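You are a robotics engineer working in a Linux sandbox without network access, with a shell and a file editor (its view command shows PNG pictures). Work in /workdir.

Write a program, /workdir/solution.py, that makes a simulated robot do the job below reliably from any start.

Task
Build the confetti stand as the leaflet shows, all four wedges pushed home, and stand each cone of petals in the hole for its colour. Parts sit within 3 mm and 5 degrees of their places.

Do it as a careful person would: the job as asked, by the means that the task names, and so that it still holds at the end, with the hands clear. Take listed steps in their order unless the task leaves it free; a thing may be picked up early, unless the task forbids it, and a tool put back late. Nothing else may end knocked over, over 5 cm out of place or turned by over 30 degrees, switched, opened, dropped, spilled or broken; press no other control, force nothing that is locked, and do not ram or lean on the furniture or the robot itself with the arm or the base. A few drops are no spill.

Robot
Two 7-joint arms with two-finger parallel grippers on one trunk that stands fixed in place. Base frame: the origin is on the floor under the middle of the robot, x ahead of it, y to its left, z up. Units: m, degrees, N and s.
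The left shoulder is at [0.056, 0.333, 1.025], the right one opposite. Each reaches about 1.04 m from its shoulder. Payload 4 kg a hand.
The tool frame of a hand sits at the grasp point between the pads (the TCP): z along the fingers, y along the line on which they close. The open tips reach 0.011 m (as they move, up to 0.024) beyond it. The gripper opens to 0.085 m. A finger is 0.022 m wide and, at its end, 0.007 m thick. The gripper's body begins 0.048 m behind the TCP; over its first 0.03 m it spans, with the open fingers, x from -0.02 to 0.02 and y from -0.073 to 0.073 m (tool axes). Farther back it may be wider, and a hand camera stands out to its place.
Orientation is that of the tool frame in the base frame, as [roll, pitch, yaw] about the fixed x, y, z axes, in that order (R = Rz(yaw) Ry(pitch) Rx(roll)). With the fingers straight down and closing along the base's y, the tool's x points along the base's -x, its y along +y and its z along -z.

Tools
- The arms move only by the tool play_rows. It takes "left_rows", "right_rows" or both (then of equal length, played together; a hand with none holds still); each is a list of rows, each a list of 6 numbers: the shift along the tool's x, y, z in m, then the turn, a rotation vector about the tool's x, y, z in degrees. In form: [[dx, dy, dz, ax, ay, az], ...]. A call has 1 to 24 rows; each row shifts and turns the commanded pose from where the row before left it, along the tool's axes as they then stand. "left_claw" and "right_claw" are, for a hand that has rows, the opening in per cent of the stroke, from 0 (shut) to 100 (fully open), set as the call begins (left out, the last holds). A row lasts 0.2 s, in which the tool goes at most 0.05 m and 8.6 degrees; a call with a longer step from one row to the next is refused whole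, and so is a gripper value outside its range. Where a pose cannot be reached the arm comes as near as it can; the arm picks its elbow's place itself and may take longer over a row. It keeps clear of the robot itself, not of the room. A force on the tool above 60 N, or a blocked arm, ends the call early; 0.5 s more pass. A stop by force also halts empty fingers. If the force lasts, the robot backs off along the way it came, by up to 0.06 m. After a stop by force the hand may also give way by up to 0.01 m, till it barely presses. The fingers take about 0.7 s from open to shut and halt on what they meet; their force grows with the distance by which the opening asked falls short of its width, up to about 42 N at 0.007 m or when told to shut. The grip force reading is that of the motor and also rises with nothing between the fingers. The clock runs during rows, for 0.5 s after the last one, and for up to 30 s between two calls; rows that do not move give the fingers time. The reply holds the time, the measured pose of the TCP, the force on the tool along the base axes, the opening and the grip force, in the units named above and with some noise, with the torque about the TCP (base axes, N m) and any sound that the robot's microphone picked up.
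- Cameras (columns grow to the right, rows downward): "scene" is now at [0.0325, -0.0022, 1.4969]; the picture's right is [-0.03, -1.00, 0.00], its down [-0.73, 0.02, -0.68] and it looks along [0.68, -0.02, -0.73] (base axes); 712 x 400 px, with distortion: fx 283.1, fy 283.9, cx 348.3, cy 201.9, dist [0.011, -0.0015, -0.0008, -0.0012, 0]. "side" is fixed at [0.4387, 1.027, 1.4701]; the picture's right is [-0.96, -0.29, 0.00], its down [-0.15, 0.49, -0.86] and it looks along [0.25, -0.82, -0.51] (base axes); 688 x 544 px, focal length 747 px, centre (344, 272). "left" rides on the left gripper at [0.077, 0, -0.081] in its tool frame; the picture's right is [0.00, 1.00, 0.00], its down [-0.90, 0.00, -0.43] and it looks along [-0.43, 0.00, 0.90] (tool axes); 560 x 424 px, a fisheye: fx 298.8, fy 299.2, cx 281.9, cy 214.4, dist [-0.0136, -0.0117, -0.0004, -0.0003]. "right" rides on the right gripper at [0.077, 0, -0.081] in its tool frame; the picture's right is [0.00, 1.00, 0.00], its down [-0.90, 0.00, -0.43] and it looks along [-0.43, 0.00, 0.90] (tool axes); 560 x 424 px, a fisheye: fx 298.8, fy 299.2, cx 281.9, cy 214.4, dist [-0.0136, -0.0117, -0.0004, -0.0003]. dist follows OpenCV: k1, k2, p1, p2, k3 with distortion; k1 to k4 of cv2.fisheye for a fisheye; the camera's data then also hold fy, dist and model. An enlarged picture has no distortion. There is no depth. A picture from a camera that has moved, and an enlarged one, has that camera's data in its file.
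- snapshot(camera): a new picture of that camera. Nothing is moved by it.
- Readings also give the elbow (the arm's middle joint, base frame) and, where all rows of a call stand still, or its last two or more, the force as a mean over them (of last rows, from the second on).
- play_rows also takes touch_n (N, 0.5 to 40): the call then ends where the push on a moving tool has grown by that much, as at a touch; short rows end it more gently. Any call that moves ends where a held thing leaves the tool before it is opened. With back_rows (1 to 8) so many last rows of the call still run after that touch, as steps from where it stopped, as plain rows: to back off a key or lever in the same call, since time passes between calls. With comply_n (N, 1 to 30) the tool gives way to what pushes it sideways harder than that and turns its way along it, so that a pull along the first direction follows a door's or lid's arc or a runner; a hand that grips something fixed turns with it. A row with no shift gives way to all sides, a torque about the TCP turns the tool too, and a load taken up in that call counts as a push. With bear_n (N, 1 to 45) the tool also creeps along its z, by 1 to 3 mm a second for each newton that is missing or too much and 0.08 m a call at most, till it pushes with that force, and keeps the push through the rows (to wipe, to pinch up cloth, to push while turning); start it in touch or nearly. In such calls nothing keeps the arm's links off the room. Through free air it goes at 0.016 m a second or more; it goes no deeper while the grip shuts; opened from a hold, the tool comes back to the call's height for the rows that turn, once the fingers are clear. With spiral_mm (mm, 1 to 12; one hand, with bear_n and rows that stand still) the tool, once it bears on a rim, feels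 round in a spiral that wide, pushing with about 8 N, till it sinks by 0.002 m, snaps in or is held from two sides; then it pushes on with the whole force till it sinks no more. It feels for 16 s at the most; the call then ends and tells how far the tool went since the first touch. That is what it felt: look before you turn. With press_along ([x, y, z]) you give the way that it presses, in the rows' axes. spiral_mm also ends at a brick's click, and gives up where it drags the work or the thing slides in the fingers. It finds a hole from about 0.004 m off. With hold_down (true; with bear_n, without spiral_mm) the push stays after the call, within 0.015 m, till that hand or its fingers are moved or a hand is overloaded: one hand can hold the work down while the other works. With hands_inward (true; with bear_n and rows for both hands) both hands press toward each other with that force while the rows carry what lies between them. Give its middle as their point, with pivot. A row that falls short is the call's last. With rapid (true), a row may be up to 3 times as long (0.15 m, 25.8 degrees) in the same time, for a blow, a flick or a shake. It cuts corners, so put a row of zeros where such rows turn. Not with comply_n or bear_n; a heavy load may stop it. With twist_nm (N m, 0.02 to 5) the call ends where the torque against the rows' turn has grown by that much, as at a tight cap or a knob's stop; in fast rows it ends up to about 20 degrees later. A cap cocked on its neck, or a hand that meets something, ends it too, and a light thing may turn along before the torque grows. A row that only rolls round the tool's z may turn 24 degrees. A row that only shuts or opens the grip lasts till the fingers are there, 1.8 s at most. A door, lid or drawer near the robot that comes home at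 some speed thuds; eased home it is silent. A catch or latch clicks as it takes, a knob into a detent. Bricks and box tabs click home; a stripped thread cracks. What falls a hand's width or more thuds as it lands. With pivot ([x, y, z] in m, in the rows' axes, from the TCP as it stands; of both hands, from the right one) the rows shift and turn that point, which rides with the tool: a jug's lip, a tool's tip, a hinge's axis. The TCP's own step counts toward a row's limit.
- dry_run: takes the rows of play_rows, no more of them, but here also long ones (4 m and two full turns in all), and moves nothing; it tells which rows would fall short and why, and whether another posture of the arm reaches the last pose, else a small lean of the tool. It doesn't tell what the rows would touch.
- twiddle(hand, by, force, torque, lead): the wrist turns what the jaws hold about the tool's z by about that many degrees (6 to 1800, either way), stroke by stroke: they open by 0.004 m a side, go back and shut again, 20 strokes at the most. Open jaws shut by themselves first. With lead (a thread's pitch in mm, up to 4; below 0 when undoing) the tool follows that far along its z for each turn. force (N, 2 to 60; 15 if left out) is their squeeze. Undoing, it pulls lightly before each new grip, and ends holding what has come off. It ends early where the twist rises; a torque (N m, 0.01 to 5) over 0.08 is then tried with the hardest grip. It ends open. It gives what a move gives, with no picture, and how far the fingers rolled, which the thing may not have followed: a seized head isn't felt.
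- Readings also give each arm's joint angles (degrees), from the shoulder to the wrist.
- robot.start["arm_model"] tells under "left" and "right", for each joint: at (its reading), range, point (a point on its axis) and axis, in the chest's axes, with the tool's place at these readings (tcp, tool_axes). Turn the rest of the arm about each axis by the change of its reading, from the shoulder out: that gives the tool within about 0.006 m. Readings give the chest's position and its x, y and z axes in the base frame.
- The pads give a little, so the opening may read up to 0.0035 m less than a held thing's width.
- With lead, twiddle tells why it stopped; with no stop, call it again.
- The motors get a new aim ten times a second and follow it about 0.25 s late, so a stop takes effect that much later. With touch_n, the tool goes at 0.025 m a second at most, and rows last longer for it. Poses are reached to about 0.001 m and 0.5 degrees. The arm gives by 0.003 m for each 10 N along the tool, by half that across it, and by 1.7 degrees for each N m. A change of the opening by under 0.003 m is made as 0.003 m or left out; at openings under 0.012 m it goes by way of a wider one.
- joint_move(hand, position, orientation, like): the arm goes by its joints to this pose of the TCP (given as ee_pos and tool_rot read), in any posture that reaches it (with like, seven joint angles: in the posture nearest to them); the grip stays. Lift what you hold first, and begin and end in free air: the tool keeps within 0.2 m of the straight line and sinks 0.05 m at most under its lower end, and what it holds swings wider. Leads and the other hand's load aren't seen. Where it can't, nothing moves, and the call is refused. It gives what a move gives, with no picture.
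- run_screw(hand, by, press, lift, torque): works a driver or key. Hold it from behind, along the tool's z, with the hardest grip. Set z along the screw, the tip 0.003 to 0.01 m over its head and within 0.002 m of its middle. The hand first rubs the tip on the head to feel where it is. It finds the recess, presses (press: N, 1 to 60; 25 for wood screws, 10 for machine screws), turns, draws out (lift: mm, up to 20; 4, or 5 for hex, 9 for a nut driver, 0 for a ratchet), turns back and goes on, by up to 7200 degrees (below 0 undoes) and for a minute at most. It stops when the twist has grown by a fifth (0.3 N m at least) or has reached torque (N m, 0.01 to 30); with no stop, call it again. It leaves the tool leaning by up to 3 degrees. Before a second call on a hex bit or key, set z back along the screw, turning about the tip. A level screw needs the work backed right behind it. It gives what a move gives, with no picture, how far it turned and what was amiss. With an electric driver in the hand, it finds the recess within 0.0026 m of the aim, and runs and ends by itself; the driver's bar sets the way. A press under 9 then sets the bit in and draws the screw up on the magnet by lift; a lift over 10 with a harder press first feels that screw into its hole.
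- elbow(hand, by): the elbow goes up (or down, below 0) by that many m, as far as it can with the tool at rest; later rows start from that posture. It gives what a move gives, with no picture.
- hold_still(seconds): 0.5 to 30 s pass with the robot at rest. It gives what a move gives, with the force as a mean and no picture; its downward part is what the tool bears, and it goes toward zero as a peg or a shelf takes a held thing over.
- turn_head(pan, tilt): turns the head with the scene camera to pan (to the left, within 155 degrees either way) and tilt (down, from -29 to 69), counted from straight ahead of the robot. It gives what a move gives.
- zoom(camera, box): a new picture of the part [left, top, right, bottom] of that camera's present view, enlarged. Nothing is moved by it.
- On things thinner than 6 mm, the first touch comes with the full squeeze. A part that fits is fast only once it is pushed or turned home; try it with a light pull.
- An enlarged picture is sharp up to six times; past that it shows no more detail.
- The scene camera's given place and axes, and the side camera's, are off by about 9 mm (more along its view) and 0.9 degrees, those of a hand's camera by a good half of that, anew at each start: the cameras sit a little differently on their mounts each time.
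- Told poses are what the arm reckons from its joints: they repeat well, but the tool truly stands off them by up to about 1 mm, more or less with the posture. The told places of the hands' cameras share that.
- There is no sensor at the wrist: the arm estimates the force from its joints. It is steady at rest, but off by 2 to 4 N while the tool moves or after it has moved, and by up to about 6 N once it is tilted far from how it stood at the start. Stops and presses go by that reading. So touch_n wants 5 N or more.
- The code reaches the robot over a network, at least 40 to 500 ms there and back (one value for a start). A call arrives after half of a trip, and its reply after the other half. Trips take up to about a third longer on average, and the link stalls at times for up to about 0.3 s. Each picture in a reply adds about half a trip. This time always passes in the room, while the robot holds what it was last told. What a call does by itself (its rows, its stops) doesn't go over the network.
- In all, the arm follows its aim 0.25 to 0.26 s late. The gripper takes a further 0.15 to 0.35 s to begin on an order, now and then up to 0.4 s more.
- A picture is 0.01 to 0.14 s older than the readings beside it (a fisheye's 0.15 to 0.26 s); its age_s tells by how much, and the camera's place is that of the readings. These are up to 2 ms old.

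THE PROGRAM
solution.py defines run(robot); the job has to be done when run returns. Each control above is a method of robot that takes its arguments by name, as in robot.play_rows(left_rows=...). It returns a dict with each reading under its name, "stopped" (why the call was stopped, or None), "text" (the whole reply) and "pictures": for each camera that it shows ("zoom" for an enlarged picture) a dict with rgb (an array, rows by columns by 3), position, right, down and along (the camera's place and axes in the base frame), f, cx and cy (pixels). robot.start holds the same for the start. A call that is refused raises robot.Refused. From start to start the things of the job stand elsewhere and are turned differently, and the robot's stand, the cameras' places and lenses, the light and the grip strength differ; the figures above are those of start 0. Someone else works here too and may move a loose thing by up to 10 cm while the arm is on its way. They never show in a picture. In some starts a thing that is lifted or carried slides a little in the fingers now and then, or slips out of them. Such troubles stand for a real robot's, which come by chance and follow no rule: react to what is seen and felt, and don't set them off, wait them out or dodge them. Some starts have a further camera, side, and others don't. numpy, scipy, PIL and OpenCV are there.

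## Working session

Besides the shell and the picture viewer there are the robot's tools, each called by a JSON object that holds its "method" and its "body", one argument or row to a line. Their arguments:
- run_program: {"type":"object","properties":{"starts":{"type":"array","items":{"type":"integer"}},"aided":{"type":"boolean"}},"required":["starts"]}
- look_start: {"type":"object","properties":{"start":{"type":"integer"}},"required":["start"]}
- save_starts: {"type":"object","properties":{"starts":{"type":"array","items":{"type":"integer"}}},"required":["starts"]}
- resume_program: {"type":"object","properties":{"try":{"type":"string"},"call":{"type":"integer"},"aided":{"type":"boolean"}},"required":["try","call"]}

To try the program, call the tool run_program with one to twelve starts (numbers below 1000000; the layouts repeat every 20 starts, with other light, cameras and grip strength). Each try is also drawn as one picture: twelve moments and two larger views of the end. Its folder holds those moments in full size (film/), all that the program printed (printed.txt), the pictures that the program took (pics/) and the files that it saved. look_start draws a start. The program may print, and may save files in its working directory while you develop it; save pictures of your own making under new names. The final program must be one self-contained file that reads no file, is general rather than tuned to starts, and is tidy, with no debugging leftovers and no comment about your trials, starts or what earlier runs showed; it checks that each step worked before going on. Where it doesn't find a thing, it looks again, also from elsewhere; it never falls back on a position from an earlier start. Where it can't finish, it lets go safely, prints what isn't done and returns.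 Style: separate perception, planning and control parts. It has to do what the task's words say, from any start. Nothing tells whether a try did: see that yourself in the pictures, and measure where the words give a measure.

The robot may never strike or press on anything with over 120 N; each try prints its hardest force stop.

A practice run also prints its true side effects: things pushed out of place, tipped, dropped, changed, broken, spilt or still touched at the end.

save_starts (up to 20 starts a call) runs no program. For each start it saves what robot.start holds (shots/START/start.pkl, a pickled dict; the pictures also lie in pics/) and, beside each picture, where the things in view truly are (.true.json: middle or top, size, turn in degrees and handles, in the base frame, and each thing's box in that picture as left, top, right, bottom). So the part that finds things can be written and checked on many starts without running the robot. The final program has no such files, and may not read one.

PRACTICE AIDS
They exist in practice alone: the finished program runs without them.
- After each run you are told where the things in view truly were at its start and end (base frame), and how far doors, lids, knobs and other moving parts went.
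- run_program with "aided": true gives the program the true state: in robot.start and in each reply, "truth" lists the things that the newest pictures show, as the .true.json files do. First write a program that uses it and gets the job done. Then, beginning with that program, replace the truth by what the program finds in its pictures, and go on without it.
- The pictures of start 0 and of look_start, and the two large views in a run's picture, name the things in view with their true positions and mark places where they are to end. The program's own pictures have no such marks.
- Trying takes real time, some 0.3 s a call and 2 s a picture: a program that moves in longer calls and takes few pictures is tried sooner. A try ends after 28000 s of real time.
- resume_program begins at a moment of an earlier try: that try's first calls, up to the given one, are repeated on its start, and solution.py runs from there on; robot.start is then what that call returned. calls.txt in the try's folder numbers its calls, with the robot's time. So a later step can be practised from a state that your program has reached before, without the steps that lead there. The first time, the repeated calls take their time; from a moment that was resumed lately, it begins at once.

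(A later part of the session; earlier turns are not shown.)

{"method": "run_program", "body": {
  "starts": [0],
  "aided": true
}}

```text
start 0: the program ran to its end; ended at 2 s after 15 calls; force stops 0; side effects: none; picture: runs/002_start0/film.png
truly, at the start (base frame, m): stand base middle [0.778, -0.018, 0.751], turned -90.0 degrees; stand side middle [0.74, -0.25, 0.845], turned -94.0 degrees; stand side middle [0.735, -0.309, 0.845], turned -94.0 degrees; front rail middle [0.702, -0.416, 0.761], turned -9.0 degrees; sign board middle [0.694, -0.466, 0.772], turned -9.0 degrees; cone shelf middle [0.532, -0.019, 0.758], turned -94.0 degrees; locking wedge middle [0.536, -0.241, 0.747], turned 102.0 degrees; locking wedge middle [0.52, -0.298, 0.747], turned -76.0 degrees; cone shelf middle [0.618, -0.025, 0.758], turned -94.0 degrees; locking wedge middle [0.58, -0.251, 0.747], turned 92.0 degrees; locking wedge middle [0.564, -0.299, 0.747], turned -114.0 degrees; confetti cone middle [0.63, 0.387, 0.802], turned -77.0 degrees; confetti cone middle [0.717, 0.334, 0.802], turned -27.0 degrees; confetti cone middle [0.56, 0.37, 0.802], turned 23.0 degrees; confetti cone middle [0.663, 0.247, 0.802], turned 73.0 degrees; confetti cone middle [0.787, 0.35, 0.802], turned 123.0 degrees
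truly, at the end (base frame, m): stand base middle [0.778, -0.018, 0.751], turned -90.0 degrees; stand side middle [0.74, -0.25, 0.845], turned -94.0 degrees; stand side middle [0.735, -0.309, 0.845], turned -94.0 degrees; front rail middle [0.702, -0.416, 0.761], turned -9.0 degrees; sign board middle [0.694, -0.466, 0.772], turned -9.0 degrees; cone shelf middle [0.532, -0.019, 0.758], turned -94.0 degrees; locking wedge middle [0.536, -0.241, 0.747], turned 102.0 degrees; locking wedge middle [0.52, -0.298, 0.747], turned -76.0 degrees; cone shelf middle [0.618, -0.025, 0.758], turned -94.0 degrees; locking wedge middle [0.58, -0.251, 0.747], turned 92.0 degrees; locking wedge middle [0.564, -0.299, 0.747], turned -114.0 degrees; confetti cone middle [0.63, 0.387, 0.802], turned -77.0 degrees; confetti cone middle [0.717, 0.334, 0.802], turned -27.0 degrees; confetti cone middle [0.56, 0.37, 0.802], turned 23.0 degrees; confetti cone middle [0.663, 0.247, 0.802], turned 73.0 degrees; confetti cone middle [0.787, 0.35, 0.802], turned 123.0 degrees
array([0.4387, 1.027 , 1.4701]), 'right': array([-0.9561, -0.2929,  0.    ]), 'down': array([-0.149 ,  0.4863, -0.861 ]), 'along': array([ 0.2522, -0.8233, -0.5086]), 'f': 2903.8, 'cx': 126.4, 'cy': 551.8, 'age_s': 0.024, 'rgb': (544, 688, 3)} 3.89 times; it has an f, cx and cy of its own
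s_wedges {'position': array([0.4387, 1.027 , 1.4701]), 'right': array([-0.9561, -0.2929,  0.    ]), 'down': array([-0.149 ,  0.4863, -0.861 ]), 'along': array([ 0.2522, -0.8233, -0.5086]), 'f': 6426.9, 'cx': -954.6, 'cy': 418.2, 'age_s': 0.04, 'rgb': (544, 688, 3)} 8.60 times; it has an f, cx and cy of its own
s_sign {'position': array([0.4387, 1.027 , 1.4701]), 'right': array([-0.9561, -0.2929,  0.    ]), 'down': array([-0.149 ,  0.4863, -0.861 ]), 'along': array([ 0.2522, -0.8233, -0.5086]), 'f': 3955.0, 'cx': -296.4, 'cy': 626.6, 'age_s': 0.046, 'rgb': (544, 688, 3)} 5.29 times; it has an f, cx and cy of its own
s_shelf {'position': array([0.4387, 1.027 , 1.4701]), 'right': array([-0.9561, -0.2929,  0.    ]), 'down': array([-0.149 ,  0.4863, -0.861 ]), 'along': array([ 0.2522, -0.8233, -0.5086]), 'f': 2710.3, 'cx': -40.4, 'cy': 79.8, 'age_s': 0.029, 'rgb': (544, 688, 3)} 3.63 times; it has an f, cx and cy of its own
s_tray {'position': array([0.4387, 1.027 , 1.4701]), 'right': array([-0.9561, -0.2929,  0.    ]), 'down': array([-0.149 ,  0.4863, -0.861 ]), 'along': array([ 0.2522, -0.8233, -0.5086]), 'f': 2139.7, 'cx': 384.1, 'cy': -166.1, 'age_s': 0.021, 'rgb': (544, 688, 3)} 2.86 times; it has an f, cx and cy of its own
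r_wedges {'position': array([ 0.3502, -0.1718,  1.1579]), 'right': array([1.1e-03, 1.0e+00, 8.0e-04]), 'down': array([ 0.9027, -0.0013,  0.4304]), 'along': array([ 4.304e-01,  3.000e-04, -9.027e-01]), 'f': 1743.3, 'cx': 658.7, 'cy': 245.1, 'age_s': 0.26, 'rgb': (560, 560, 3)} 5.83 times; it has an f, cx and cy of its own
r_sides {'position': array([ 0.3502, -0.1718,  1.1578]), 'right': array([1.1e-03, 1.0e+00, 8.0e-04]), 'down': array([ 0.9027, -0.0013,  0.4303]), 'along': array([ 4.303e-01,  2.000e-04, -9.027e-01]), 'f': 677.5, 'cx': 483.8, 'cy': -81.4, 'age_s': 0.233, 'rgb': (560, 560, 3)} 2.27 times; it has an f, cx and cy of its own
r_sign {'position': array([ 0.3502, -0.1718,  1.1578]), 'right': array([1.1e-03, 1.0e+00, 8.0e-04]), 'down': array([ 0.9027, -0.0013,  0.4303]), 'along': array([ 4.303e-01,  2.000e-04, -9.027e-01]), 'f': 1004.4, 'cx': 897.3, 'cy': 58.1, 'age_s': 0.249, 'rgb': (560, 560, 3)} 3.36 times; it has an f, cx and cy of its own
```

```bash
cd /workdir; ls -R runs/002_start0 | head -70; head -c 1500 runs/002_start0/printed.txt; cat runs/002_start0/calls.txt; cd runs/002_start0; python3 -c "
import cv2,numpy as np
a=[cv2.imread(n+'.png') for n in ['leaf','leaf_a','leaf_b','leaf_c']]
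print([i.shape for i in a])
"
```

```text
runs/002_start0:
calls.txt
film
film.png
leaf.png
leaf_a.png
leaf_b.png
leaf_c.png
pics
printed.txt
r_sides.png
r_sign.png
r_wedges.png
s_leaf1.png
s_leaf2.png
s_leaf3.png
s_shelf.png
s_sides.png
s_sign.png
s_tray.png
s_wedges.png
solution.py

runs/002_start0/film:
00_0s.png
01_0s.png
02_0s.png
03_0s.png
04_0s.png
05_0s.png
06_2s.png
07_2s.png
08_2s.png
09_2s.png
10_2s.png
11_2s.png

runs/002_start0/pics:
000_left.json
000_left.png
000_right.json
000_right.png
000_scene.json
000_scene.png
000_side.json
000_side.png
001_zoom.json
001_zoom.png
002_zoom.json
002_zoom.png
003_zoom.json
003_zoom.png
004_zoom.json
004_zoom.png
005_zoom.json
005_zoom.png
006_zoom.json
006_zoom.png
007_zoom.json
007_zoom.png
008_zoom.json
008_zoom.png
009_zoom.json
009_zoom.png
010_zoom.json
010_zoom.png
011_zoom.json
011_zoom.png
012_zoom.json
012_zoom.png
['Refused', 'start']
leaf {'position': array([ 0.0325, -0.0022,  1.4969]), 'right': array([-0.0255, -0.9997,  0.    ]), 'down': array([-0.7293,  0.0186, -0.6839]), 'along': array([ 0.6837, -0.0174, -0.7296]), 'f': 1131.1, 'cx': 657.2, 'cy': 464.4, 'age_s': 0.04, 'rgb': (398, 712, 3)} 4.00 times; it has an f, cx and cy of its own
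leaf_a {'position': array([ 0.0325, -0.0022,  1.4969]), 'right': array([-0.0254, -0.9997,  0.    ]), 'down': array([-0.7293,  0.0185, -0.6839]), 'along': array([ 0.6837, -0.0174, -0.7296]), 'f': 2260.3, 'cx': 1196.8, 'cy': 808.4, 'age_s': 0.046, 'rgb': (398, 712, 3)} 7.98 times; it has an f, cx and cy of its own
leaf_b {'position': array([ 0.0325, -0.0022,  1.4969]), 'right': array([-0.0254, -0.9997,  0.    ]), 'down': array([-0.7293,  0.0186, -0.6839]), 'along': array([ 0.6837, -0.0174, -0.7296]), 'f': 2264.0, 'cx': 737.2, 'cy': 810.4, 'age_s': 0.028, 'rgb': (398, 712, 3)} 8.00 times; it has an f, cx and cy of its own
leaf_c {'position': array([ 0.0325, -0.0022,  1.4969]), 'right': array([-0.0254, -0.9997,  0.    ]), 'down': array([-0.7293,  0.0186, -0.6839]), 'along': array([ 0.6837, -0.0174, -0.7296]), 'f': 2021.7, 'cx': 806.7, 'cy': 496.5, 'age_s': 0.034, 'rgb': (398, 712, 3)} 7.14 times; it has an f, cx and cy of its own
s_leaf1 {'position': array([0.4387, 1.027 , 1.4701]), 'right': array([-0.9561, -0.2929,  0.    ]), 'down': array([-0.149 ,  0.4863, -0.861 ]), 'along': array([ 0.2522, -0.8233, -0.5086]), 'f': 2139.7, 'cx': 984.9, 'cy': 292.0, 'a1 0.1 s zoom
2 0.2 s zoom
3 0.4 s zoom
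4 0.5 s zoom
5 0.7 s zoom
6 0.8 s zoom
7 1.0 s zoom
8 1.1 s zoom
9 1.3 s zoom
10 1.4 s zoom
11 1.6 s zoom
12 1.7 s zoom
13 1.9 s zoom
14 2.0 s zoom
15 2.2 s zoom
[(398, 712, 3), (398, 712, 3), (398, 712, 3), (398, 712, 3)]
```

```bash
cd /workdir/runs/002_start0; python3 -c "
import cv2,numpy as np
a=[cv2.imread(n+'.png') for n in ['leaf','leaf_a','leaf_b','leaf_c']]
cv2.imwrite('/tmp/a.png',np.vstack([np.hstack(a[:2]),np.hstack(a[2:])]))
a=[cv2.imread(n+'.png') for n in ['s_leaf1','s_leaf2','s_leaf3','s_tray']]
cv2.imwrite('/tmp/b.png',np.vstack([np.hstack(a[:2]),np.hstack(a[2:])]))
a=[cv2.imread(n+'.png') for n in ['s_sides','s_wedges','s_sign','s_shelf']]
cv2.imwrite('/tmp/c.png',np.vstack([np.hstack(a[:2]),np.hstack(a[2:])]))
a=[cv2.imread(n+'.png') for n in ['r_wedges','r_sides','r_sign']]
cv2.imwrite('/tmp/d.png',np.hstack(a))
"
```

```text
(no output)
```

View /tmp/a.png

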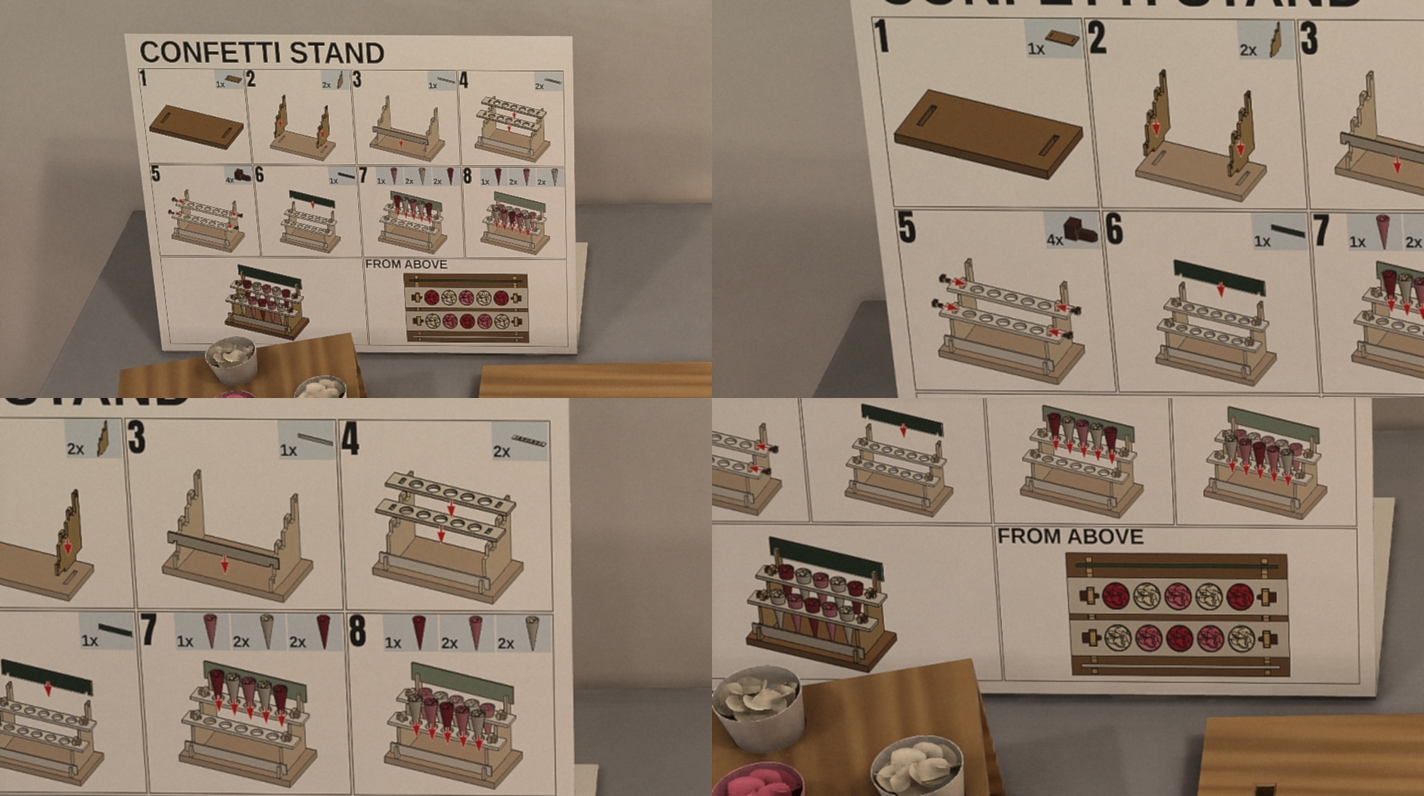

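View /tmp/b.png

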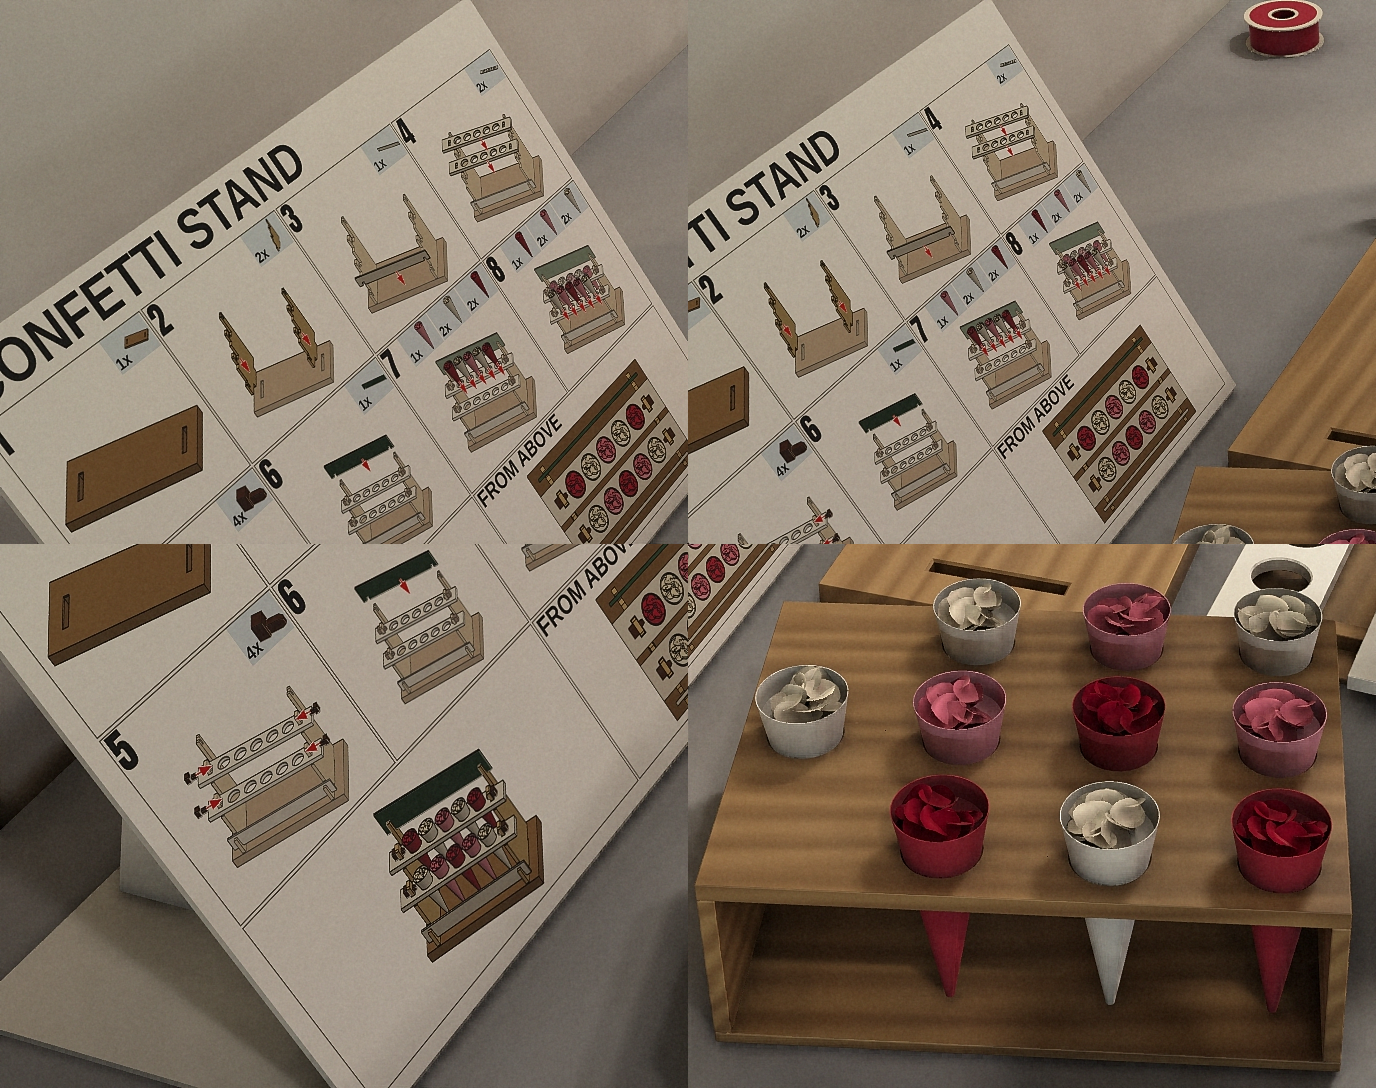

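View /tmp/c.png

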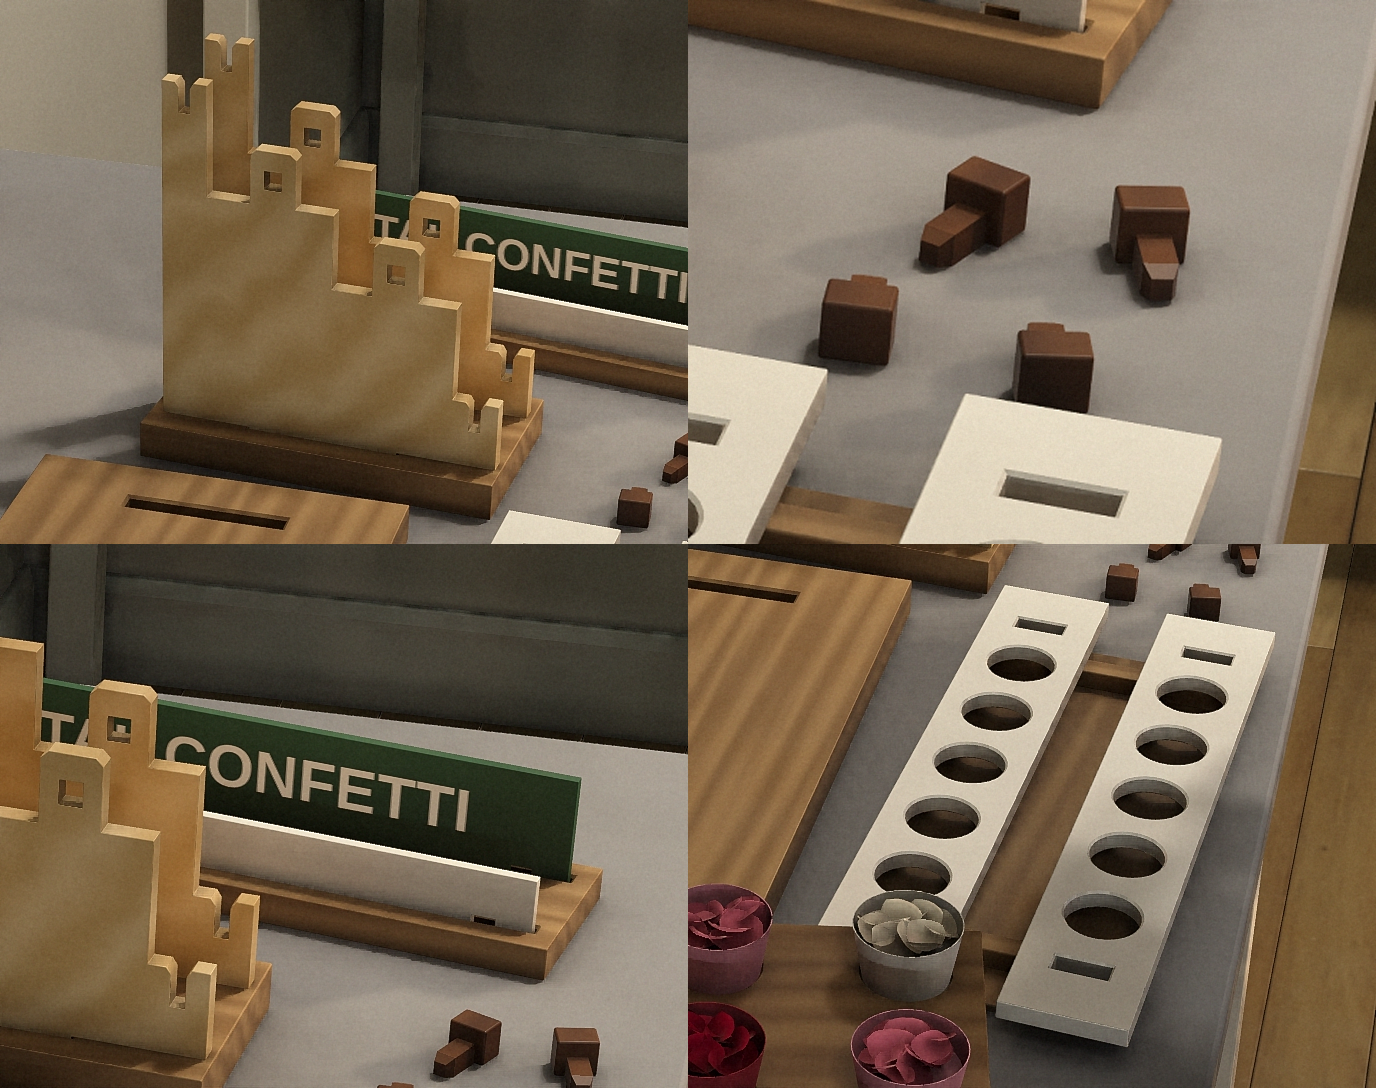

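View /tmp/d.png

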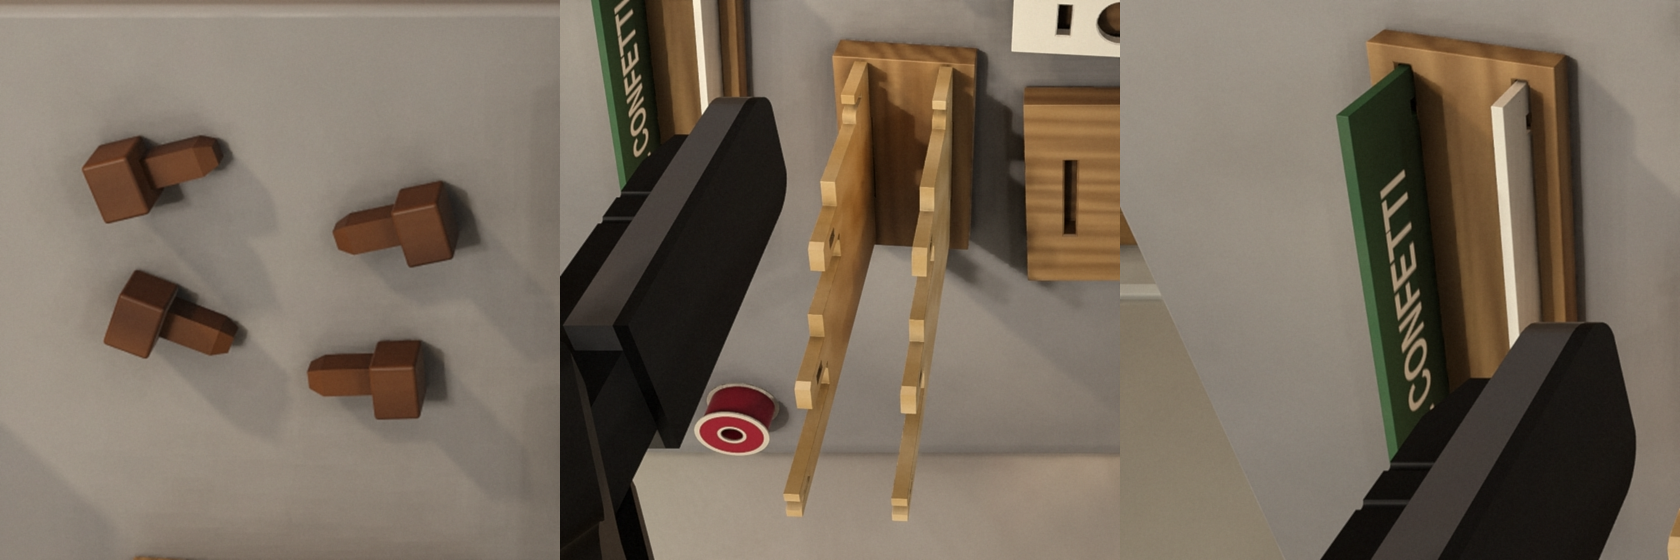

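```bash
cd /workdir; mkdir -p dev; cat > solution.py <<'EOF'
import numpy as np, cv2, pickle, time, os, sys
def run(robot):
    print(os.getcwd(), sys.version, os.cpu_count())
    t=time.time()
    r = robot.play_rows(left_rows=[[0,0,-0.02,0,0,0]]*3, right_rows=[[0,0,-0.02,0,0,0]]*3)
    print('rows', time.time()-t, list(r['pictures']), [k for k in r]); print(r['text']); t=time.time()
    r = robot.play_rows(right_rows=[[0,0,0,0,0,-20]]*9, right_claw=30)
    print('rows', time.time()-t, list(r['pictures'])); print(r['text']); t=time.time()
    r = robot.snapshot(camera='right')
    print('snap', time.time()-t, list(r['pictures']), [k for k in r]); print(r['text']); t=time.time()
    r = robot.zoom(camera='right', box=[200,200,300,300])
    print('zoom', time.time()-t, list(r['pictures']), [k for k in r]); print(r['text']); t=time.time()
    r = robot.dry_run(right_rows=[[0.4,0,0.1,0,0,0]])
    print('dry', time.time()-t, r); t=time.time()
    r = robot.dry_run(right_rows=[[0.1,0,0.1,0,0,0]])
    print('dry', time.time()-t, r); t=time.time()
    r = robot.hold_still(seconds=0.5)
    print('hold', time.time()-t, list(r['pictures'])); print(r['text']); t=time.time()
    r = robot.joint_move(hand='left', position=[0.5,0.35,1.1], orientation=[150,0,90])
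    print('jm', time.time()-t, list(r['pictures'])); print(r['text']); t=time.time()
    r = robot.turn_head(pan=10, tilt=40)
    print('head', time.time()-t, list(r['pictures'])); print(r['text']); t=time.time()
    r = robot.play_rows(right_rows=[[0,0,0.002,0,0,0]]*5, touch_n=6)
    print('rows', time.time()-t, list(r['pictures'])); print(r['text']); t=time.time()
    print(r.get('truth'))
    a=np.random.rand(1000,1000); t=time.time(); a@a; print('cpu',time.time()-t)
EOF
```

```text
(no output)
```

{"method": "run_program", "body": {
  "starts": [1],
  "aided": true
}}

```text
start 1: the program ran to its end; ended at 19 s after 10 calls; force stops 0; side effects: none; picture: runs/003_start1/film.png
truly, at the start (base frame, m): stand base middle [0.793, -0.015, 0.751], turned -85.0 degrees; stand side middle [0.77, -0.248, 0.845], turned -87.0 degrees; stand side middle [0.774, -0.308, 0.845], turned -87.0 degrees; front rail middle [0.712, -0.418, 0.761], turned -2.0 degrees; sign board middle [0.71, -0.468, 0.772], turned -2.0 degrees; cone shelf middle [0.54, -0.034, 0.758], turned -92.0 degrees; locking wedge middle [0.639, -0.295, 0.747], turned 91.0 degrees; locking wedge middle [0.596, -0.363, 0.747], turned -86.0 degrees; cone shelf middle [0.626, -0.037, 0.758], turned -92.0 degrees; locking wedge middle [0.544, -0.258, 0.747], turned 108.0 degrees; locking wedge middle [0.634, -0.351, 0.747], turned -104.0 degrees; confetti cone middle [0.618, 0.388, 0.802], turned -58.0 degrees; confetti cone middle [0.717, 0.364, 0.802], turned -8.0 degrees; confetti cone middle [0.557, 0.35, 0.802], turned 42.0 degrees; confetti cone middle [0.693, 0.265, 0.802], turned 92.0 degrees; confetti cone middle [0.778, 0.402, 0.802], turned 142.0 degrees
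truly, at the end (base frame, m): stand base middle [0.793, -0.015, 0.751], turned -85.0 degrees; stand side middle [0.77, -0.248, 0.845], turned -87.0 degrees; stand side middle [0.774, -0.308, 0.845], turned -87.0 degrees; front rail middle [0.712, -0.418, 0.761], turned -2.0 degrees; sign board middle [0.71, -0.468, 0.772], turned -2.0 degrees; cone shelf middle [0.54, -0.034, 0.758], turned -92.0 degrees; locking wedge middle [0.639, -0.295, 0.747], turned 91.0 degrees; locking wedge middle [0.596, -0.363, 0.747], turned -86.0 degrees; cone shelf middle [0.626, -0.037, 0.758], turned -92.0 degrees; locking wedge middle [0.544, -0.258, 0.747], turned 108.0 degrees; locking wedge middle [0.634, -0.351, 0.747], turned -104.0 degrees; confetti cone middle [0.618, 0.388, 0.802], turned -58.0 degrees; confetti cone middle [0.717, 0.364, 0.802], turned -8.0 degrees; confetti cone middle [0.557, 0.35, 0.802], turned 42.0 degrees; confetti cone middle [0.693, 0.265, 0.802], turned 92.0 degrees; confetti cone middle [0.778, 0.402, 0.802], turned 142.0 degrees
low a turn about the tool's z of: [360.0, 0.0]
chest position: [-0.0, -0.0001, 1.0247]
chest axes: [[1.0, 0.0, 0.0], [0.0, 1.0, 0.0], [0.0, 0.0, 1.0]]
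head pan, tilt: [10.1, 40.1]
[{'name': 'stand base', 'centre': [0.793, -0.015, 0.751], 'size': [0.34, 0.19, 0.022], 'yaw': -85.0, 'tilt': 0, 'foot_top_z': [0.74, 0.762]}, {'name': 'stand side', 'centre': [0.77, -0.248, 0.845], 'size': [0.009, 0.18, 0.199], 'yaw': -87.0, 'tilt': 0, 'foot_top_z': [0.746, 0.945]}, {'name': 'stand side', 'centre': [0.774, -0.308, 0.845], 'size': [0.009, 0.18, 0.199], 'yaw': -87.0, 'tilt': 0, 'foot_top_z': [0.746, 0.945]}, {'name': 'front rail', 'centre': [0.712, -0.418, 0.761], 'size': [0.31, 0.005, 0.03], 'yaw': -2.0, 'tilt': 0, 'foot_top_z': [0.746, 0.776]}, {'name': 'sign board', 'centre': [0.71, -0.468, 0.772], 'size': [0.31, 0.005, 0.052], 'yaw': -2.0, 'tilt': 0, 'foot_top_z': [0.746, 0.798]}, {'name': 'cone shelf', 'centre': [0.54, -0.034, 0.758], 'size': [0.34, 0.056, 0.009], 'yaw': -92.0, 'tilt': 0, 'foot_top_z': [0.754, 0.763]}, {'name': 'locking wedge', 'centre': [0.639, -0.295, 0.747], 'size': [0.03, 0.016, 0.015], 'yaw': 91.0, 'tilt': 0, 'foot_top_z': [0.74, 0.755]}, {'name': 'locking wedge', 'centre': [0.596, -0.363, 0.747], 'size': [0.03, 0.016, 0.015], 'yaw': -86.0, 'tilt': 0, 'foot_top_z': [0.74, 0.755]}, {'name': 'cone shelf', 'centre': [0.626, -0.037, 0.758], 'size': [0.34, 0.056, 0.009], 'yaw': -92.0, 'tilt': 0, 'foot_top_z': [0.754, 0.763]}, {'name': 'locking wedge', 'centre': [0.544, -0.258, 0.747], 'size': [0.03, 0.016, 0.015], 'yaw': 108.0, 'tilt': 0, 'foot_top_z': [0.74, 0.755]}, {'name': 'locking wedge', 'centre': [0.634, -0.351, 0.747], 'size': [0.03, 0.016, 0.015], 'yaw': -104.0, 'tilt': 0, 'foot_top_z': [0.74, 0.755]}, {'name': 'confetti cone', 'centre': [0.618, 0.388, 0.802], 'size': [0.042, 0.042, 0.11], 'yaw': -58.0, 'tilt': 0, 'foot_top_z': [0.747, 0.857]}, {'name': 'confetti cone', 'centre': [0.717, 0.364, 0.802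], 'size': [0.042, 0.042, 0.11], 'yaw': -8.0, 'tilt': 0, 'foot_top_z': [0.747, 0.857]}, {'name': 'confetti cone', 'centre': [0.557, 0.35, 0.802], 'size': [0.042, 0.042, 0.11], 'yaw': 42.0, 'tilt': 0, 'foot_top_z': [0.747, 0.857]}, {'name': 'confetti cone', 'centre': [0.693, 0.265, 0.802], 'size': [0.042, 0.042, 0.11], 'yaw': 92.0, 'tilt': 0, 'foot_top_z': [0.747, 0.857]}, {'name': 'confetti cone', 'centre': [0.778, 0.402, 0.802], 'size': [0.042, 0.042, 0.11], 'yaw': 142.0, 'tilt': 0, 'foot_top_z': [0.747, 0.857]}]
cpu 0.037955284118652344
```

```bash
cd /workdir; ls runs; cat runs/003*/printed.txt; ls runs/003*/pics
```

```text
002_start0
003_start1
/workdir/runs/003_start1 3.13.15 (main, Aug  5 2026, 12:25:43) [GCC 15.3.0] 2
rows 0.9613497257232666 [] ['stopped', 'text', 'time', 'left_ee_pos', 'left_tool_rot', 'left_ft_force', 'left_wrist_torque', 'left_finger_gap', 'left_gripper_force', 'left_joint angles', 'left_elbow', 'right_ee_pos', 'right_tool_rot', 'right_ft_force', 'right_wrist_torque', 'right_finger_gap', 'right_gripper_force', 'right_joint angles', 'right_elbow', "left joints allow a turn about the tool's z of", "right joints allow a turn about the tool's z of", 'chest position', 'chest axes', 'head pan, tilt', 'truth', 'pictures']
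time: 1.2
left_ee_pos: [0.5298, 0.3346, 1.0754]
left_tool_rot: [180.0, 0.0, 179.9]
left_ft_force: [-1.6, -0.2, -0.2]
left_wrist_torque: [0.14, -0.32, 0.05]
left_finger_gap: 0.0853
left_gripper_force: 0.0
left_joint angles: [-36.8, 37.9, -72.6, 72.2, 36.0, 93.8, 151.4]
left_elbow: [0.2573, 0.49, 1.3601]
right_ee_pos: [0.5185, -0.1629, 1.0665]
right_tool_rot: [179.9, 0.1, -180.0]
right_ft_force: [1.4, 0.1, -1.8]
right_wrist_torque: [0.05, 0.11, -0.03]
right_finger_gap: 0.0853
right_gripper_force: 0.1
right_joint angles: [-3.0, 29.6, -40.6, 70.2, 18.8, 86.5, 145.1]
right_elbow: [0.2639, -0.3481, 1.3931]
left joints allow a turn about the tool's z of: [40.0, -360.0]
right joints allow a turn about the tool's z of: [350.0, -60.0]
chest position: [-0.0, -0.0001, 1.0247]
chest axes: [[1.0, 0.0, 0.0], [0.0, 1.0, 0.0], [0.0, 0.0, 1.0]]
head pan, tilt: [3.0, 48.2]
rows 1.9175257682800293 []
time: 3.8
left_ee_pos: [0.5298, 0.3349, 1.0749]
left_tool_rot: [180.0, 0.0, 179.9]
left_ft_force: [-1.3, -0.7, -0.6]
left_wrist_torque: [0.21, -0.25, 0.04]
left_finger_gap: 0.0853
left_gripper_force: 0.2
left_joint angles: [-36.8, 38.0, -72.5, 72.2, 36.0, 93.8, 151.3]
left_elbow: [0.258, 0.49, 1.3599]
right_ee_pos: [0.5179, -0.1628, 1.0658]
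right_tool_rot: [-179.8, 0.2, -116.2]
right_ft_force: [1.0, -0.4, 1.8]
right_wrist_torque: [0.14, 0.0, -0.05]
right_finger_gap: 0.0252
right_gripper_force: 0.0
right_joint angles: [-12.2, 62.3, -111.3, 70.2, 68.6, 117.2, 175.2]
right_elbow: [0.4191, -0.422, 1.2262]
right hand out of reach, approached as far as the arm can: row 4 (row 4: joint 6, 7 at its end (1 is at the shoulder); short by 0.001 m and 16.0 degrees)
right joints allow a turn about the tool's z of: [360.0, 0.0]
chest position: [-0.0, -0.0001, 1.0247]
chest axes: [[1.0, 0.0, 0.0], [0.0, 1.0, 0.0], [0.0, 0.0, 1.0]]
head pan, tilt: [3.0, 48.2]
snap 1.078458309173584 ['right'] ['stopped', 'text', 'taken', 'truth', 'pictures']
taken
zoom 0.7706537246704102 ['zoom'] ['stopped', 'text', '5.32 times; it has an f, cx and cy of its own', 'truth', 'pictures']
5.32 times; it has an f, cx and cy of its own
dry 0.24906301498413086 {'stopped': None, 'text': 'right hand would fall short: row 1 (row 1: joint 6, 7 at its end (1 is at the shoulder); short by 0.161 m and 0.0 degrees; another posture of the arm reaches the last pose)', 'right hand would fall short': 'row 1 (row 1: joint 6, 7 at its end (1 is at the shoulder); short by 0.161 m and 0.0 degrees; another posture of the arm reaches the last pose)', 'truth': [{'name': 'stand base', 'centre': [0.793, -0.015, 0.751], 'size': [0.34, 0.19, 0.022], 'yaw': -85.0, 'tilt': 0, 'foot_top_z': [0.74, 0.762]}, {'name': 'stand side', 'centre': [0.77, -0.248, 0.845], 'size': [0.009, 0.18, 0.199], 'yaw': -87.0, 'tilt': 0, 'foot_top_z': [0.746, 0.945]}, {'name': 'stand side', 'centre': [0.774, -0.308, 0.845], 'size': [0.009, 0.18, 0.199], 'yaw': -87.0, 'tilt': 0, 'foot_top_z': [0.746, 0.945]}, {'name': 'front rail', 'centre': [0.712, -0.418, 0.761], 'size': [0.31, 0.005, 0.03], 'yaw':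 -2.0, 'tilt': 0, 'foot_top_z': [0.746, 0.776]}, {'name': 'sign board', 'centre': [0.71, -0.468, 0.772], 'size': [0.31, 0.005, 0.052], 'yaw': -2.0, 'tilt': 0, 'foot_top_z': [0.746, 0.798]}, {'name': 'cone shelf', 'centre': [0.54, -0.034, 0.758], 'size': [0.34, 0.056, 0.009], 'yaw': -92.0, 'tilt': 0, 'foot_top_z': [0.754, 0.763]}, {'name': 'locking wedge', 'centre': [0.639, -0.295, 0.747], 'size': [0.03, 0.016, 0.015], 'yaw': 91.0, 'tilt': 0, 'foot_top_z': [0.74, 0.755]}, {'name': 'locking wedge', 'centre': [0.596, -0.363, 0.747], 'size': [0.03, 0.016, 0.015], 'yaw': -86.0, 'tilt': 0, 'foot_top_z': [0.74, 0.755]}, {'name': 'cone shelf', 'centre': [0.626, -0.037, 0.758], 'size': [0.34, 0.056, 0.009], 'yaw': -92.0, 'tilt': 0, 'foot_top_z': [0.754, 0.763]}, {'name': 'locking wedge', 'centre': [0.544, -0.258, 0.747], 'size': [0.03, 0.016, 0.015], 'yaw': 108.0, 'tilt': 0, 'foot_top_z': [0.74, 0.755]}, {'name': 'locking wedge', 'centre': [0.634, -0.351, 0.747], 'size': [0.03, 0.016, 0.015], 'yaw': -104.0, 'tilt': 0, 'foot_top_z': [0.74, 0.755]}, {'name': 'confetti cone', 'centre': [0.618, 0.388, 0.802], 'size': [0.042, 0.042, 0.11], 'yaw': -58.0, 'tilt': 0, 'foot_top_z': [0.747, 0.857]}, {'name': 'confetti cone', 'centre': [0.717, 0.364, 0.802], 'size': [0.042, 0.042, 0.11], 'yaw': -8.0, 'tilt': 0, 'foot_top_z': [0.747, 0.857]}, {'name': 'confetti cone', 'centre': [0.557, 0.35, 0.802], 'size': [0.042, 0.042, 0.11], 'yaw': 42.0, 'tilt': 0, 'foot_top_z': [0.747, 0.857]}, {'name': 'confetti cone', 'centre': [0.693, 0.265, 0.802], 'size': [0.042, 0.042, 0.11], 'yaw': 92.0, 'tilt': 0, 'foot_top_z': [0.747, 0.857]}, {'name': 'confetti cone', 'centre': [0.778, 0.402, 0.802], 'size': [0.042, 0.042, 0.11], 'yaw': 142.0, 'tilt': 0, 'foot_top_z': [0.747, 0.857]}], 'pictures': {}}
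dry 0.20341920852661133 {'stopped': None, 'text': 'every row is in reach', 'every row is in reach': '', 'truth': [{'name': 'stand base', 'centre': [0.793, -0.015, 0.751], 'size': [0.34, 0.19, 0.022], 'yaw': -85.0, 'tilt': 0, 'foot_top_z': [0.74, 0.762]}, {'name': 'stand side', 'centre': [0.77, -0.248, 0.845], 'size': [0.009, 0.18, 0.199], 'yaw': -87.0, 'tilt': 0, 'foot_top_z': [0.746, 0.945]}, {'name': 'stand side', 'centre': [0.774, -0.308, 0.845], 'size': [0.009, 0.18, 0.199], 'yaw': -87.0, 'tilt': 0, 'foot_top_z': [0.746, 0.945]}, {'name': 'front rail', 'centre': [0.712, -0.418, 0.761], 'size': [0.31, 0.005, 0.03], 'yaw': -2.0, 'tilt': 0, 'foot_top_z': [0.746, 0.776]}, {'name': 'sign board', 'centre': [0.71, -0.468, 0.772], 'size': [0.31, 0.005, 0.052], 'yaw': -2.0, 'tilt': 0, 'foot_top_z': [0.746, 0.798]}, {'name': 'cone shelf', 'centre': [0.54, -0.034, 0.758], 'size': [0.34, 0.056, 0.009], 'yaw': -92.0, 'tilt': 0, 'foot_top_z': [0.754, 0.763]}, {'name': 'locking wedge', 'centre': [0.639, -0.295, 0.747], 'size': [0.03, 0.016, 0.015], 'yaw': 91.0, 'tilt': 0, 'foot_top_z': [0.74, 0.755]}, {'name': 'locking wedge', 'centre': [0.596, -0.363, 0.747], 'size': [0.03, 0.016, 0.015], 'yaw': -86.0, 'tilt': 0, 'foot_top_z': [0.74, 0.755]}, {'name': 'cone shelf', 'centre': [0.626, -0.037, 0.758], 'size': [0.34, 0.056, 0.009], 'yaw': -92.0, 'tilt': 0, 'foot_top_z': [0.754, 0.763]}, {'name': 'locking wedge', 'centre': [0.544, -0.258, 0.747], 'size': [0.03, 0.016, 0.015], 'yaw': 108.0, 'tilt': 0, 'foot_top_z': [0.74, 0.755]}, {'name': 'locking wedge', 'centre': [0.634, -0.351, 0.747], 'size': [0.03, 0.016, 0.015], 'yaw': -104.0, 'tilt': 0, 'foot_top_z': [0.74, 0.755]}, {'name': 'confetti cone', 'centre': [0.618, 0.388, 0.802], 'size': [0.042, 0.042, 0.11], 'yaw': -58.0, 'tilt': 0,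 'foot_top_z': [0.747, 0.857]}, {'name': 'confetti cone', 'centre': [0.717, 0.364, 0.802], 'size': [0.042, 0.042, 0.11], 'yaw': -8.0, 'tilt': 0, 'foot_top_z': [0.747, 0.857]}, {'name': 'confetti cone', 'centre': [0.557, 0.35, 0.802], 'size': [0.042, 0.042, 0.11], 'yaw': 42.0, 'tilt': 0, 'foot_top_z': [0.747, 0.857]}, {'name': 'confetti cone', 'centre': [0.693, 0.265, 0.802], 'size': [0.042, 0.042, 0.11], 'yaw': 92.0, 'tilt': 0, 'foot_top_z': [0.747, 0.857]}, {'name': 'confetti cone', 'centre': [0.778, 0.402, 0.802], 'size': [0.042, 0.042, 0.11], 'yaw': 142.0, 'tilt': 0, 'foot_top_z': [0.747, 0.857]}], 'pictures': {}}
hold 0.7768902778625488 []
time: 5.7
left_ee_pos: [0.5298, 0.3349, 1.0749]
left_tool_rot: [180.0, 0.0, 179.9]
left_ft_force: [-1.3, -0.7, -0.7]
left_mean force: [-1.25, -0.68, -0.64]
left_wrist_torque: [0.2, -0.24, 0.03]
left_finger_gap: 0.0853
left_gripper_force: 0.0
left_joint angles: [-36.8, 38.0, -72.5, 72.2, 36.0, 93.7, 151.3]
left_elbow: [0.258, 0.49, 1.3599]
right_ee_pos: [0.5179, -0.1627, 1.0658]
right_tool_rot: [-179.8, 0.2, -116.2]
right_ft_force: [0.9, -0.4, 1.7]
right_mean force: [1.0, -0.35, 1.78]
right_wrist_torque: [0.13, 0.0, -0.05]
right_finger_gap: 0.0252
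right_gripper_force: 0.1
right_joint angles: [-12.2, 62.3, -111.3, 70.2, 68.6, 117.2, 175.2]
right_elbow: [0.4191, -0.422, 1.2262]
chest position: [-0.0, -0.0001, 1.0247]
chest axes: [[1.0, 0.0, 0.0], [0.0, 1.0, 0.0], [0.0, 0.0, 1.0]]
head pan, tilt: [3.0, 48.2]
jm 6.811403036117554 []
time: 15.7
left_ee_pos: [0.5001, 0.3497, 1.0996]
left_tool_rot: [149.9, 0.1, 89.8]
left_ft_force: [-2.2, -2.1, 0.0]
left_wrist_torque: [0.17, -0.21, 0.09]
left_finger_gap: 0.0853
left_gripper_force: 0.0
left_joint angles: [-115.1, -36.3, -64.2, 105.6, -57.5, 75.1, -31.9]
left_elbow: [0.1599, 0.0959, 1.3601]
right_ee_pos: [0.5179, -0.1628, 1.0658]
right_tool_rot: [-179.8, 0.2, -116.2]
right_ft_force: [-0.1, -0.5, 1.2]
right_wrist_torque: [0.08, -0.21, 0.01]
right_finger_gap: 0.0252
right_gripper_force: 0.2
right_joint angles: [-12.2, 62.3, -111.2, 70.2, 68.5, 117.2, 175.2]
right_elbow: [0.418, -0.4219, 1.226]
chest position: [-0.0, -0.0001, 1.0247]
chest axes: [[1.0, 0.0, 0.0], [0.0, 1.0, 0.0], [0.0, 0.0, 1.0]]
head pan, tilt: [3.0, 48.2]
head 1.1701247692108154 []
time: 17.0
left_ee_pos: [0.5001, 0.3497, 1.0997]
left_tool_rot: [149.9, 0.0, 89.8]
left_ft_force: [-2.2, -2.0, 0.0]
left_wrist_torque: [0.15, -0.2, 0.09]
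left_finger_gap: 0.0853
left_gripper_force: 0.0
left_joint angles: [-115.1, -36.3, -64.2, 105.5, -57.5, 75.0, -31.9]
left_elbow: [0.1599, 0.0959, 1.3601]
right_ee_pos: [0.5179, -0.1628, 1.0658]
right_tool_rot: [-179.8, 0.2, -116.2]
right_ft_force: [-0.1, -0.5, 1.2]
right_wrist_torque: [0.08, -0.2, 0.01]
right_finger_gap: 0.0252
right_gripper_force: 0.1
right_joint angles: [-12.2, 62.3, -111.2, 70.2, 68.5, 117.2, 175.2]
right_elbow: [0.418, -0.4219, 1.226]
chest position: [-0.0, -0.0001, 1.0247]
chest axes: [[1.0, 0.0, 0.0], [0.0, 1.0, 0.0], [0.0, 0.0, 1.0]]
head pan, tilt: [10.1, 40.1]
rows 1.1394248008728027 []
time: 18.7
left_ee_pos: [0.5001, 0.3497, 1.0997]
left_tool_rot: [149.9, 0.0, 89.8]
left_ft_force: [-2.2, -2.0, -0.1]
left_wrist_torque: [0.17, -0.22, 0.08]
left_finger_gap: 0.0853
left_gripper_force: 0.0
left_joint angles: [-115.1, -36.3, -64.2, 105.5, -57.5, 75.0, -31.9]
left_elbow: [0.1599, 0.0959, 1.3601]
right_ee_pos: [0.5182, -0.1629, 1.0557]
right_tool_rot: [-179.8, 0.2, -116.2]
right_ft_force: [-0.7, 1.4, 1.6]
right_wrist_torque: [-0.24, -0.24, 0.23]
right_finger_gap: 0.0252
right_gripper_force: 0.0
right_joint angles: [-12.9, 62.5, -109.9, 71.8, 67.9, 115.4, 175.0]
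right_elbow: [0.418, -0.4261, 1.224]
right joints allow a turn about the tool's z of: [360.0, 0.0]
chest position: [-0.0, -0.0001, 1.0247]
chest axes: [[1.0, 0.0, 0.0], [0.0, 1.0, 0.0], [0.0, 0.0, 1.0]]
head pan, tilt: [10.1, 40.1]
[{'name': 'stand base', 'centre': [0.793, -0.015, 0.751], 'size': [0.34, 0.19, 0.022], 'yaw': -85.0, 'tilt': 0, 'foot_top_z': [0.74, 0.762]}, {'name': 'stand side', 'centre': [0.77, -0.248, 0.845], 'size': [0.009, 0.18, 0.199], 'yaw': -87.0, 'tilt': 0, 'foot_top_z': [0.746, 0.945]}, {'name': 'stand side', 'centre': [0.774, -0.308, 0.845], 'size': [0.009, 0.18, 0.199], 'yaw': -87.0, 'tilt': 0, 'foot_top_z': [0.746, 0.945]}, {'name': 'front rail', 'centre': [0.712, -0.418, 0.761], 'size': [0.31, 0.005, 0.03], 'yaw': -2.0, 'tilt': 0, 'foot_top_z': [0.746, 0.776]}, {'name': 'sign board', 'centre': [0.71, -0.468, 0.772], 'size': [0.31, 0.005, 0.052], 'yaw': -2.0, 'tilt': 0, 'foot_top_z': [0.746, 0.798]}, {'name': 'cone shelf', 'centre': [0.54, -0.034, 0.758], 'size': [0.34, 0.056, 0.009], 'yaw': -92.0, 'tilt': 0, 'foot_top_z': [0.754, 0.763]}, {'name': 'locking wedge', 'centre': [0.639, -0.295, 0.747], 'size': [0.03, 0.016, 0.015], 'yaw': 91.0, 'tilt': 0, 'foot_top_z': [0.74, 0.755]}, {'name': 'locking wedge', 'centre': [0.596, -0.363, 0.747], 'size': [0.03, 0.016, 0.015], 'yaw': -86.0, 'tilt': 0, 'foot_top_z': [0.74, 0.755]}, {'name': 'cone shelf', 'centre': [0.626, -0.037, 0.758], 'size': [0.34, 0.056, 0.009], 'yaw': -92.0, 'tilt': 0, 'foot_top_z': [0.754, 0.763]}, {'name': 'locking wedge', 'centre': [0.544, -0.258, 0.747], 'size': [0.03, 0.016, 0.015], 'yaw': 108.0, 'tilt': 0, 'foot_top_z': [0.74, 0.755]}, {'name': 'locking wedge', 'centre': [0.634, -0.351, 0.747], 'size': [0.03, 0.016, 0.015], 'yaw': -104.0, 'tilt': 0, 'foot_top_z': [0.74, 0.755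]}, {'name': 'confetti cone', 'centre': [0.618, 0.388, 0.802], 'size': [0.042, 0.042, 0.11], 'yaw': -58.0, 'tilt': 0, 'foot_top_z': [0.747, 0.857]}, {'name': 'confetti cone', 'centre': [0.717, 0.364, 0.802], 'size': [0.042, 0.042, 0.11], 'yaw': -8.0, 'tilt': 0, 'foot_top_z': [0.747, 0.857]}, {'name': 'confetti cone', 'centre': [0.557, 0.35, 0.802], 'size': [0.042, 0.042, 0.11], 'yaw': 42.0, 'tilt': 0, 'foot_top_z': [0.747, 0.857]}, {'name': 'confetti cone', 'centre': [0.693, 0.265, 0.802], 'size': [0.042, 0.042, 0.11], 'yaw': 92.0, 'tilt': 0, 'foot_top_z': [0.747, 0.857]}, {'name': 'confetti cone', 'centre': [0.778, 0.402, 0.802], 'size': [0.042, 0.042, 0.11], 'yaw': 142.0, 'tilt': 0, 'foot_top_z': [0.747, 0.857]}]
cpu 0.037955284118652344
000_left.json
000_left.png
000_right.json
000_right.png
000_scene.json
000_scene.png
000_side.json
000_side.png
003_right.json
003_right.png
004_zoom.json
004_zoom.png
```

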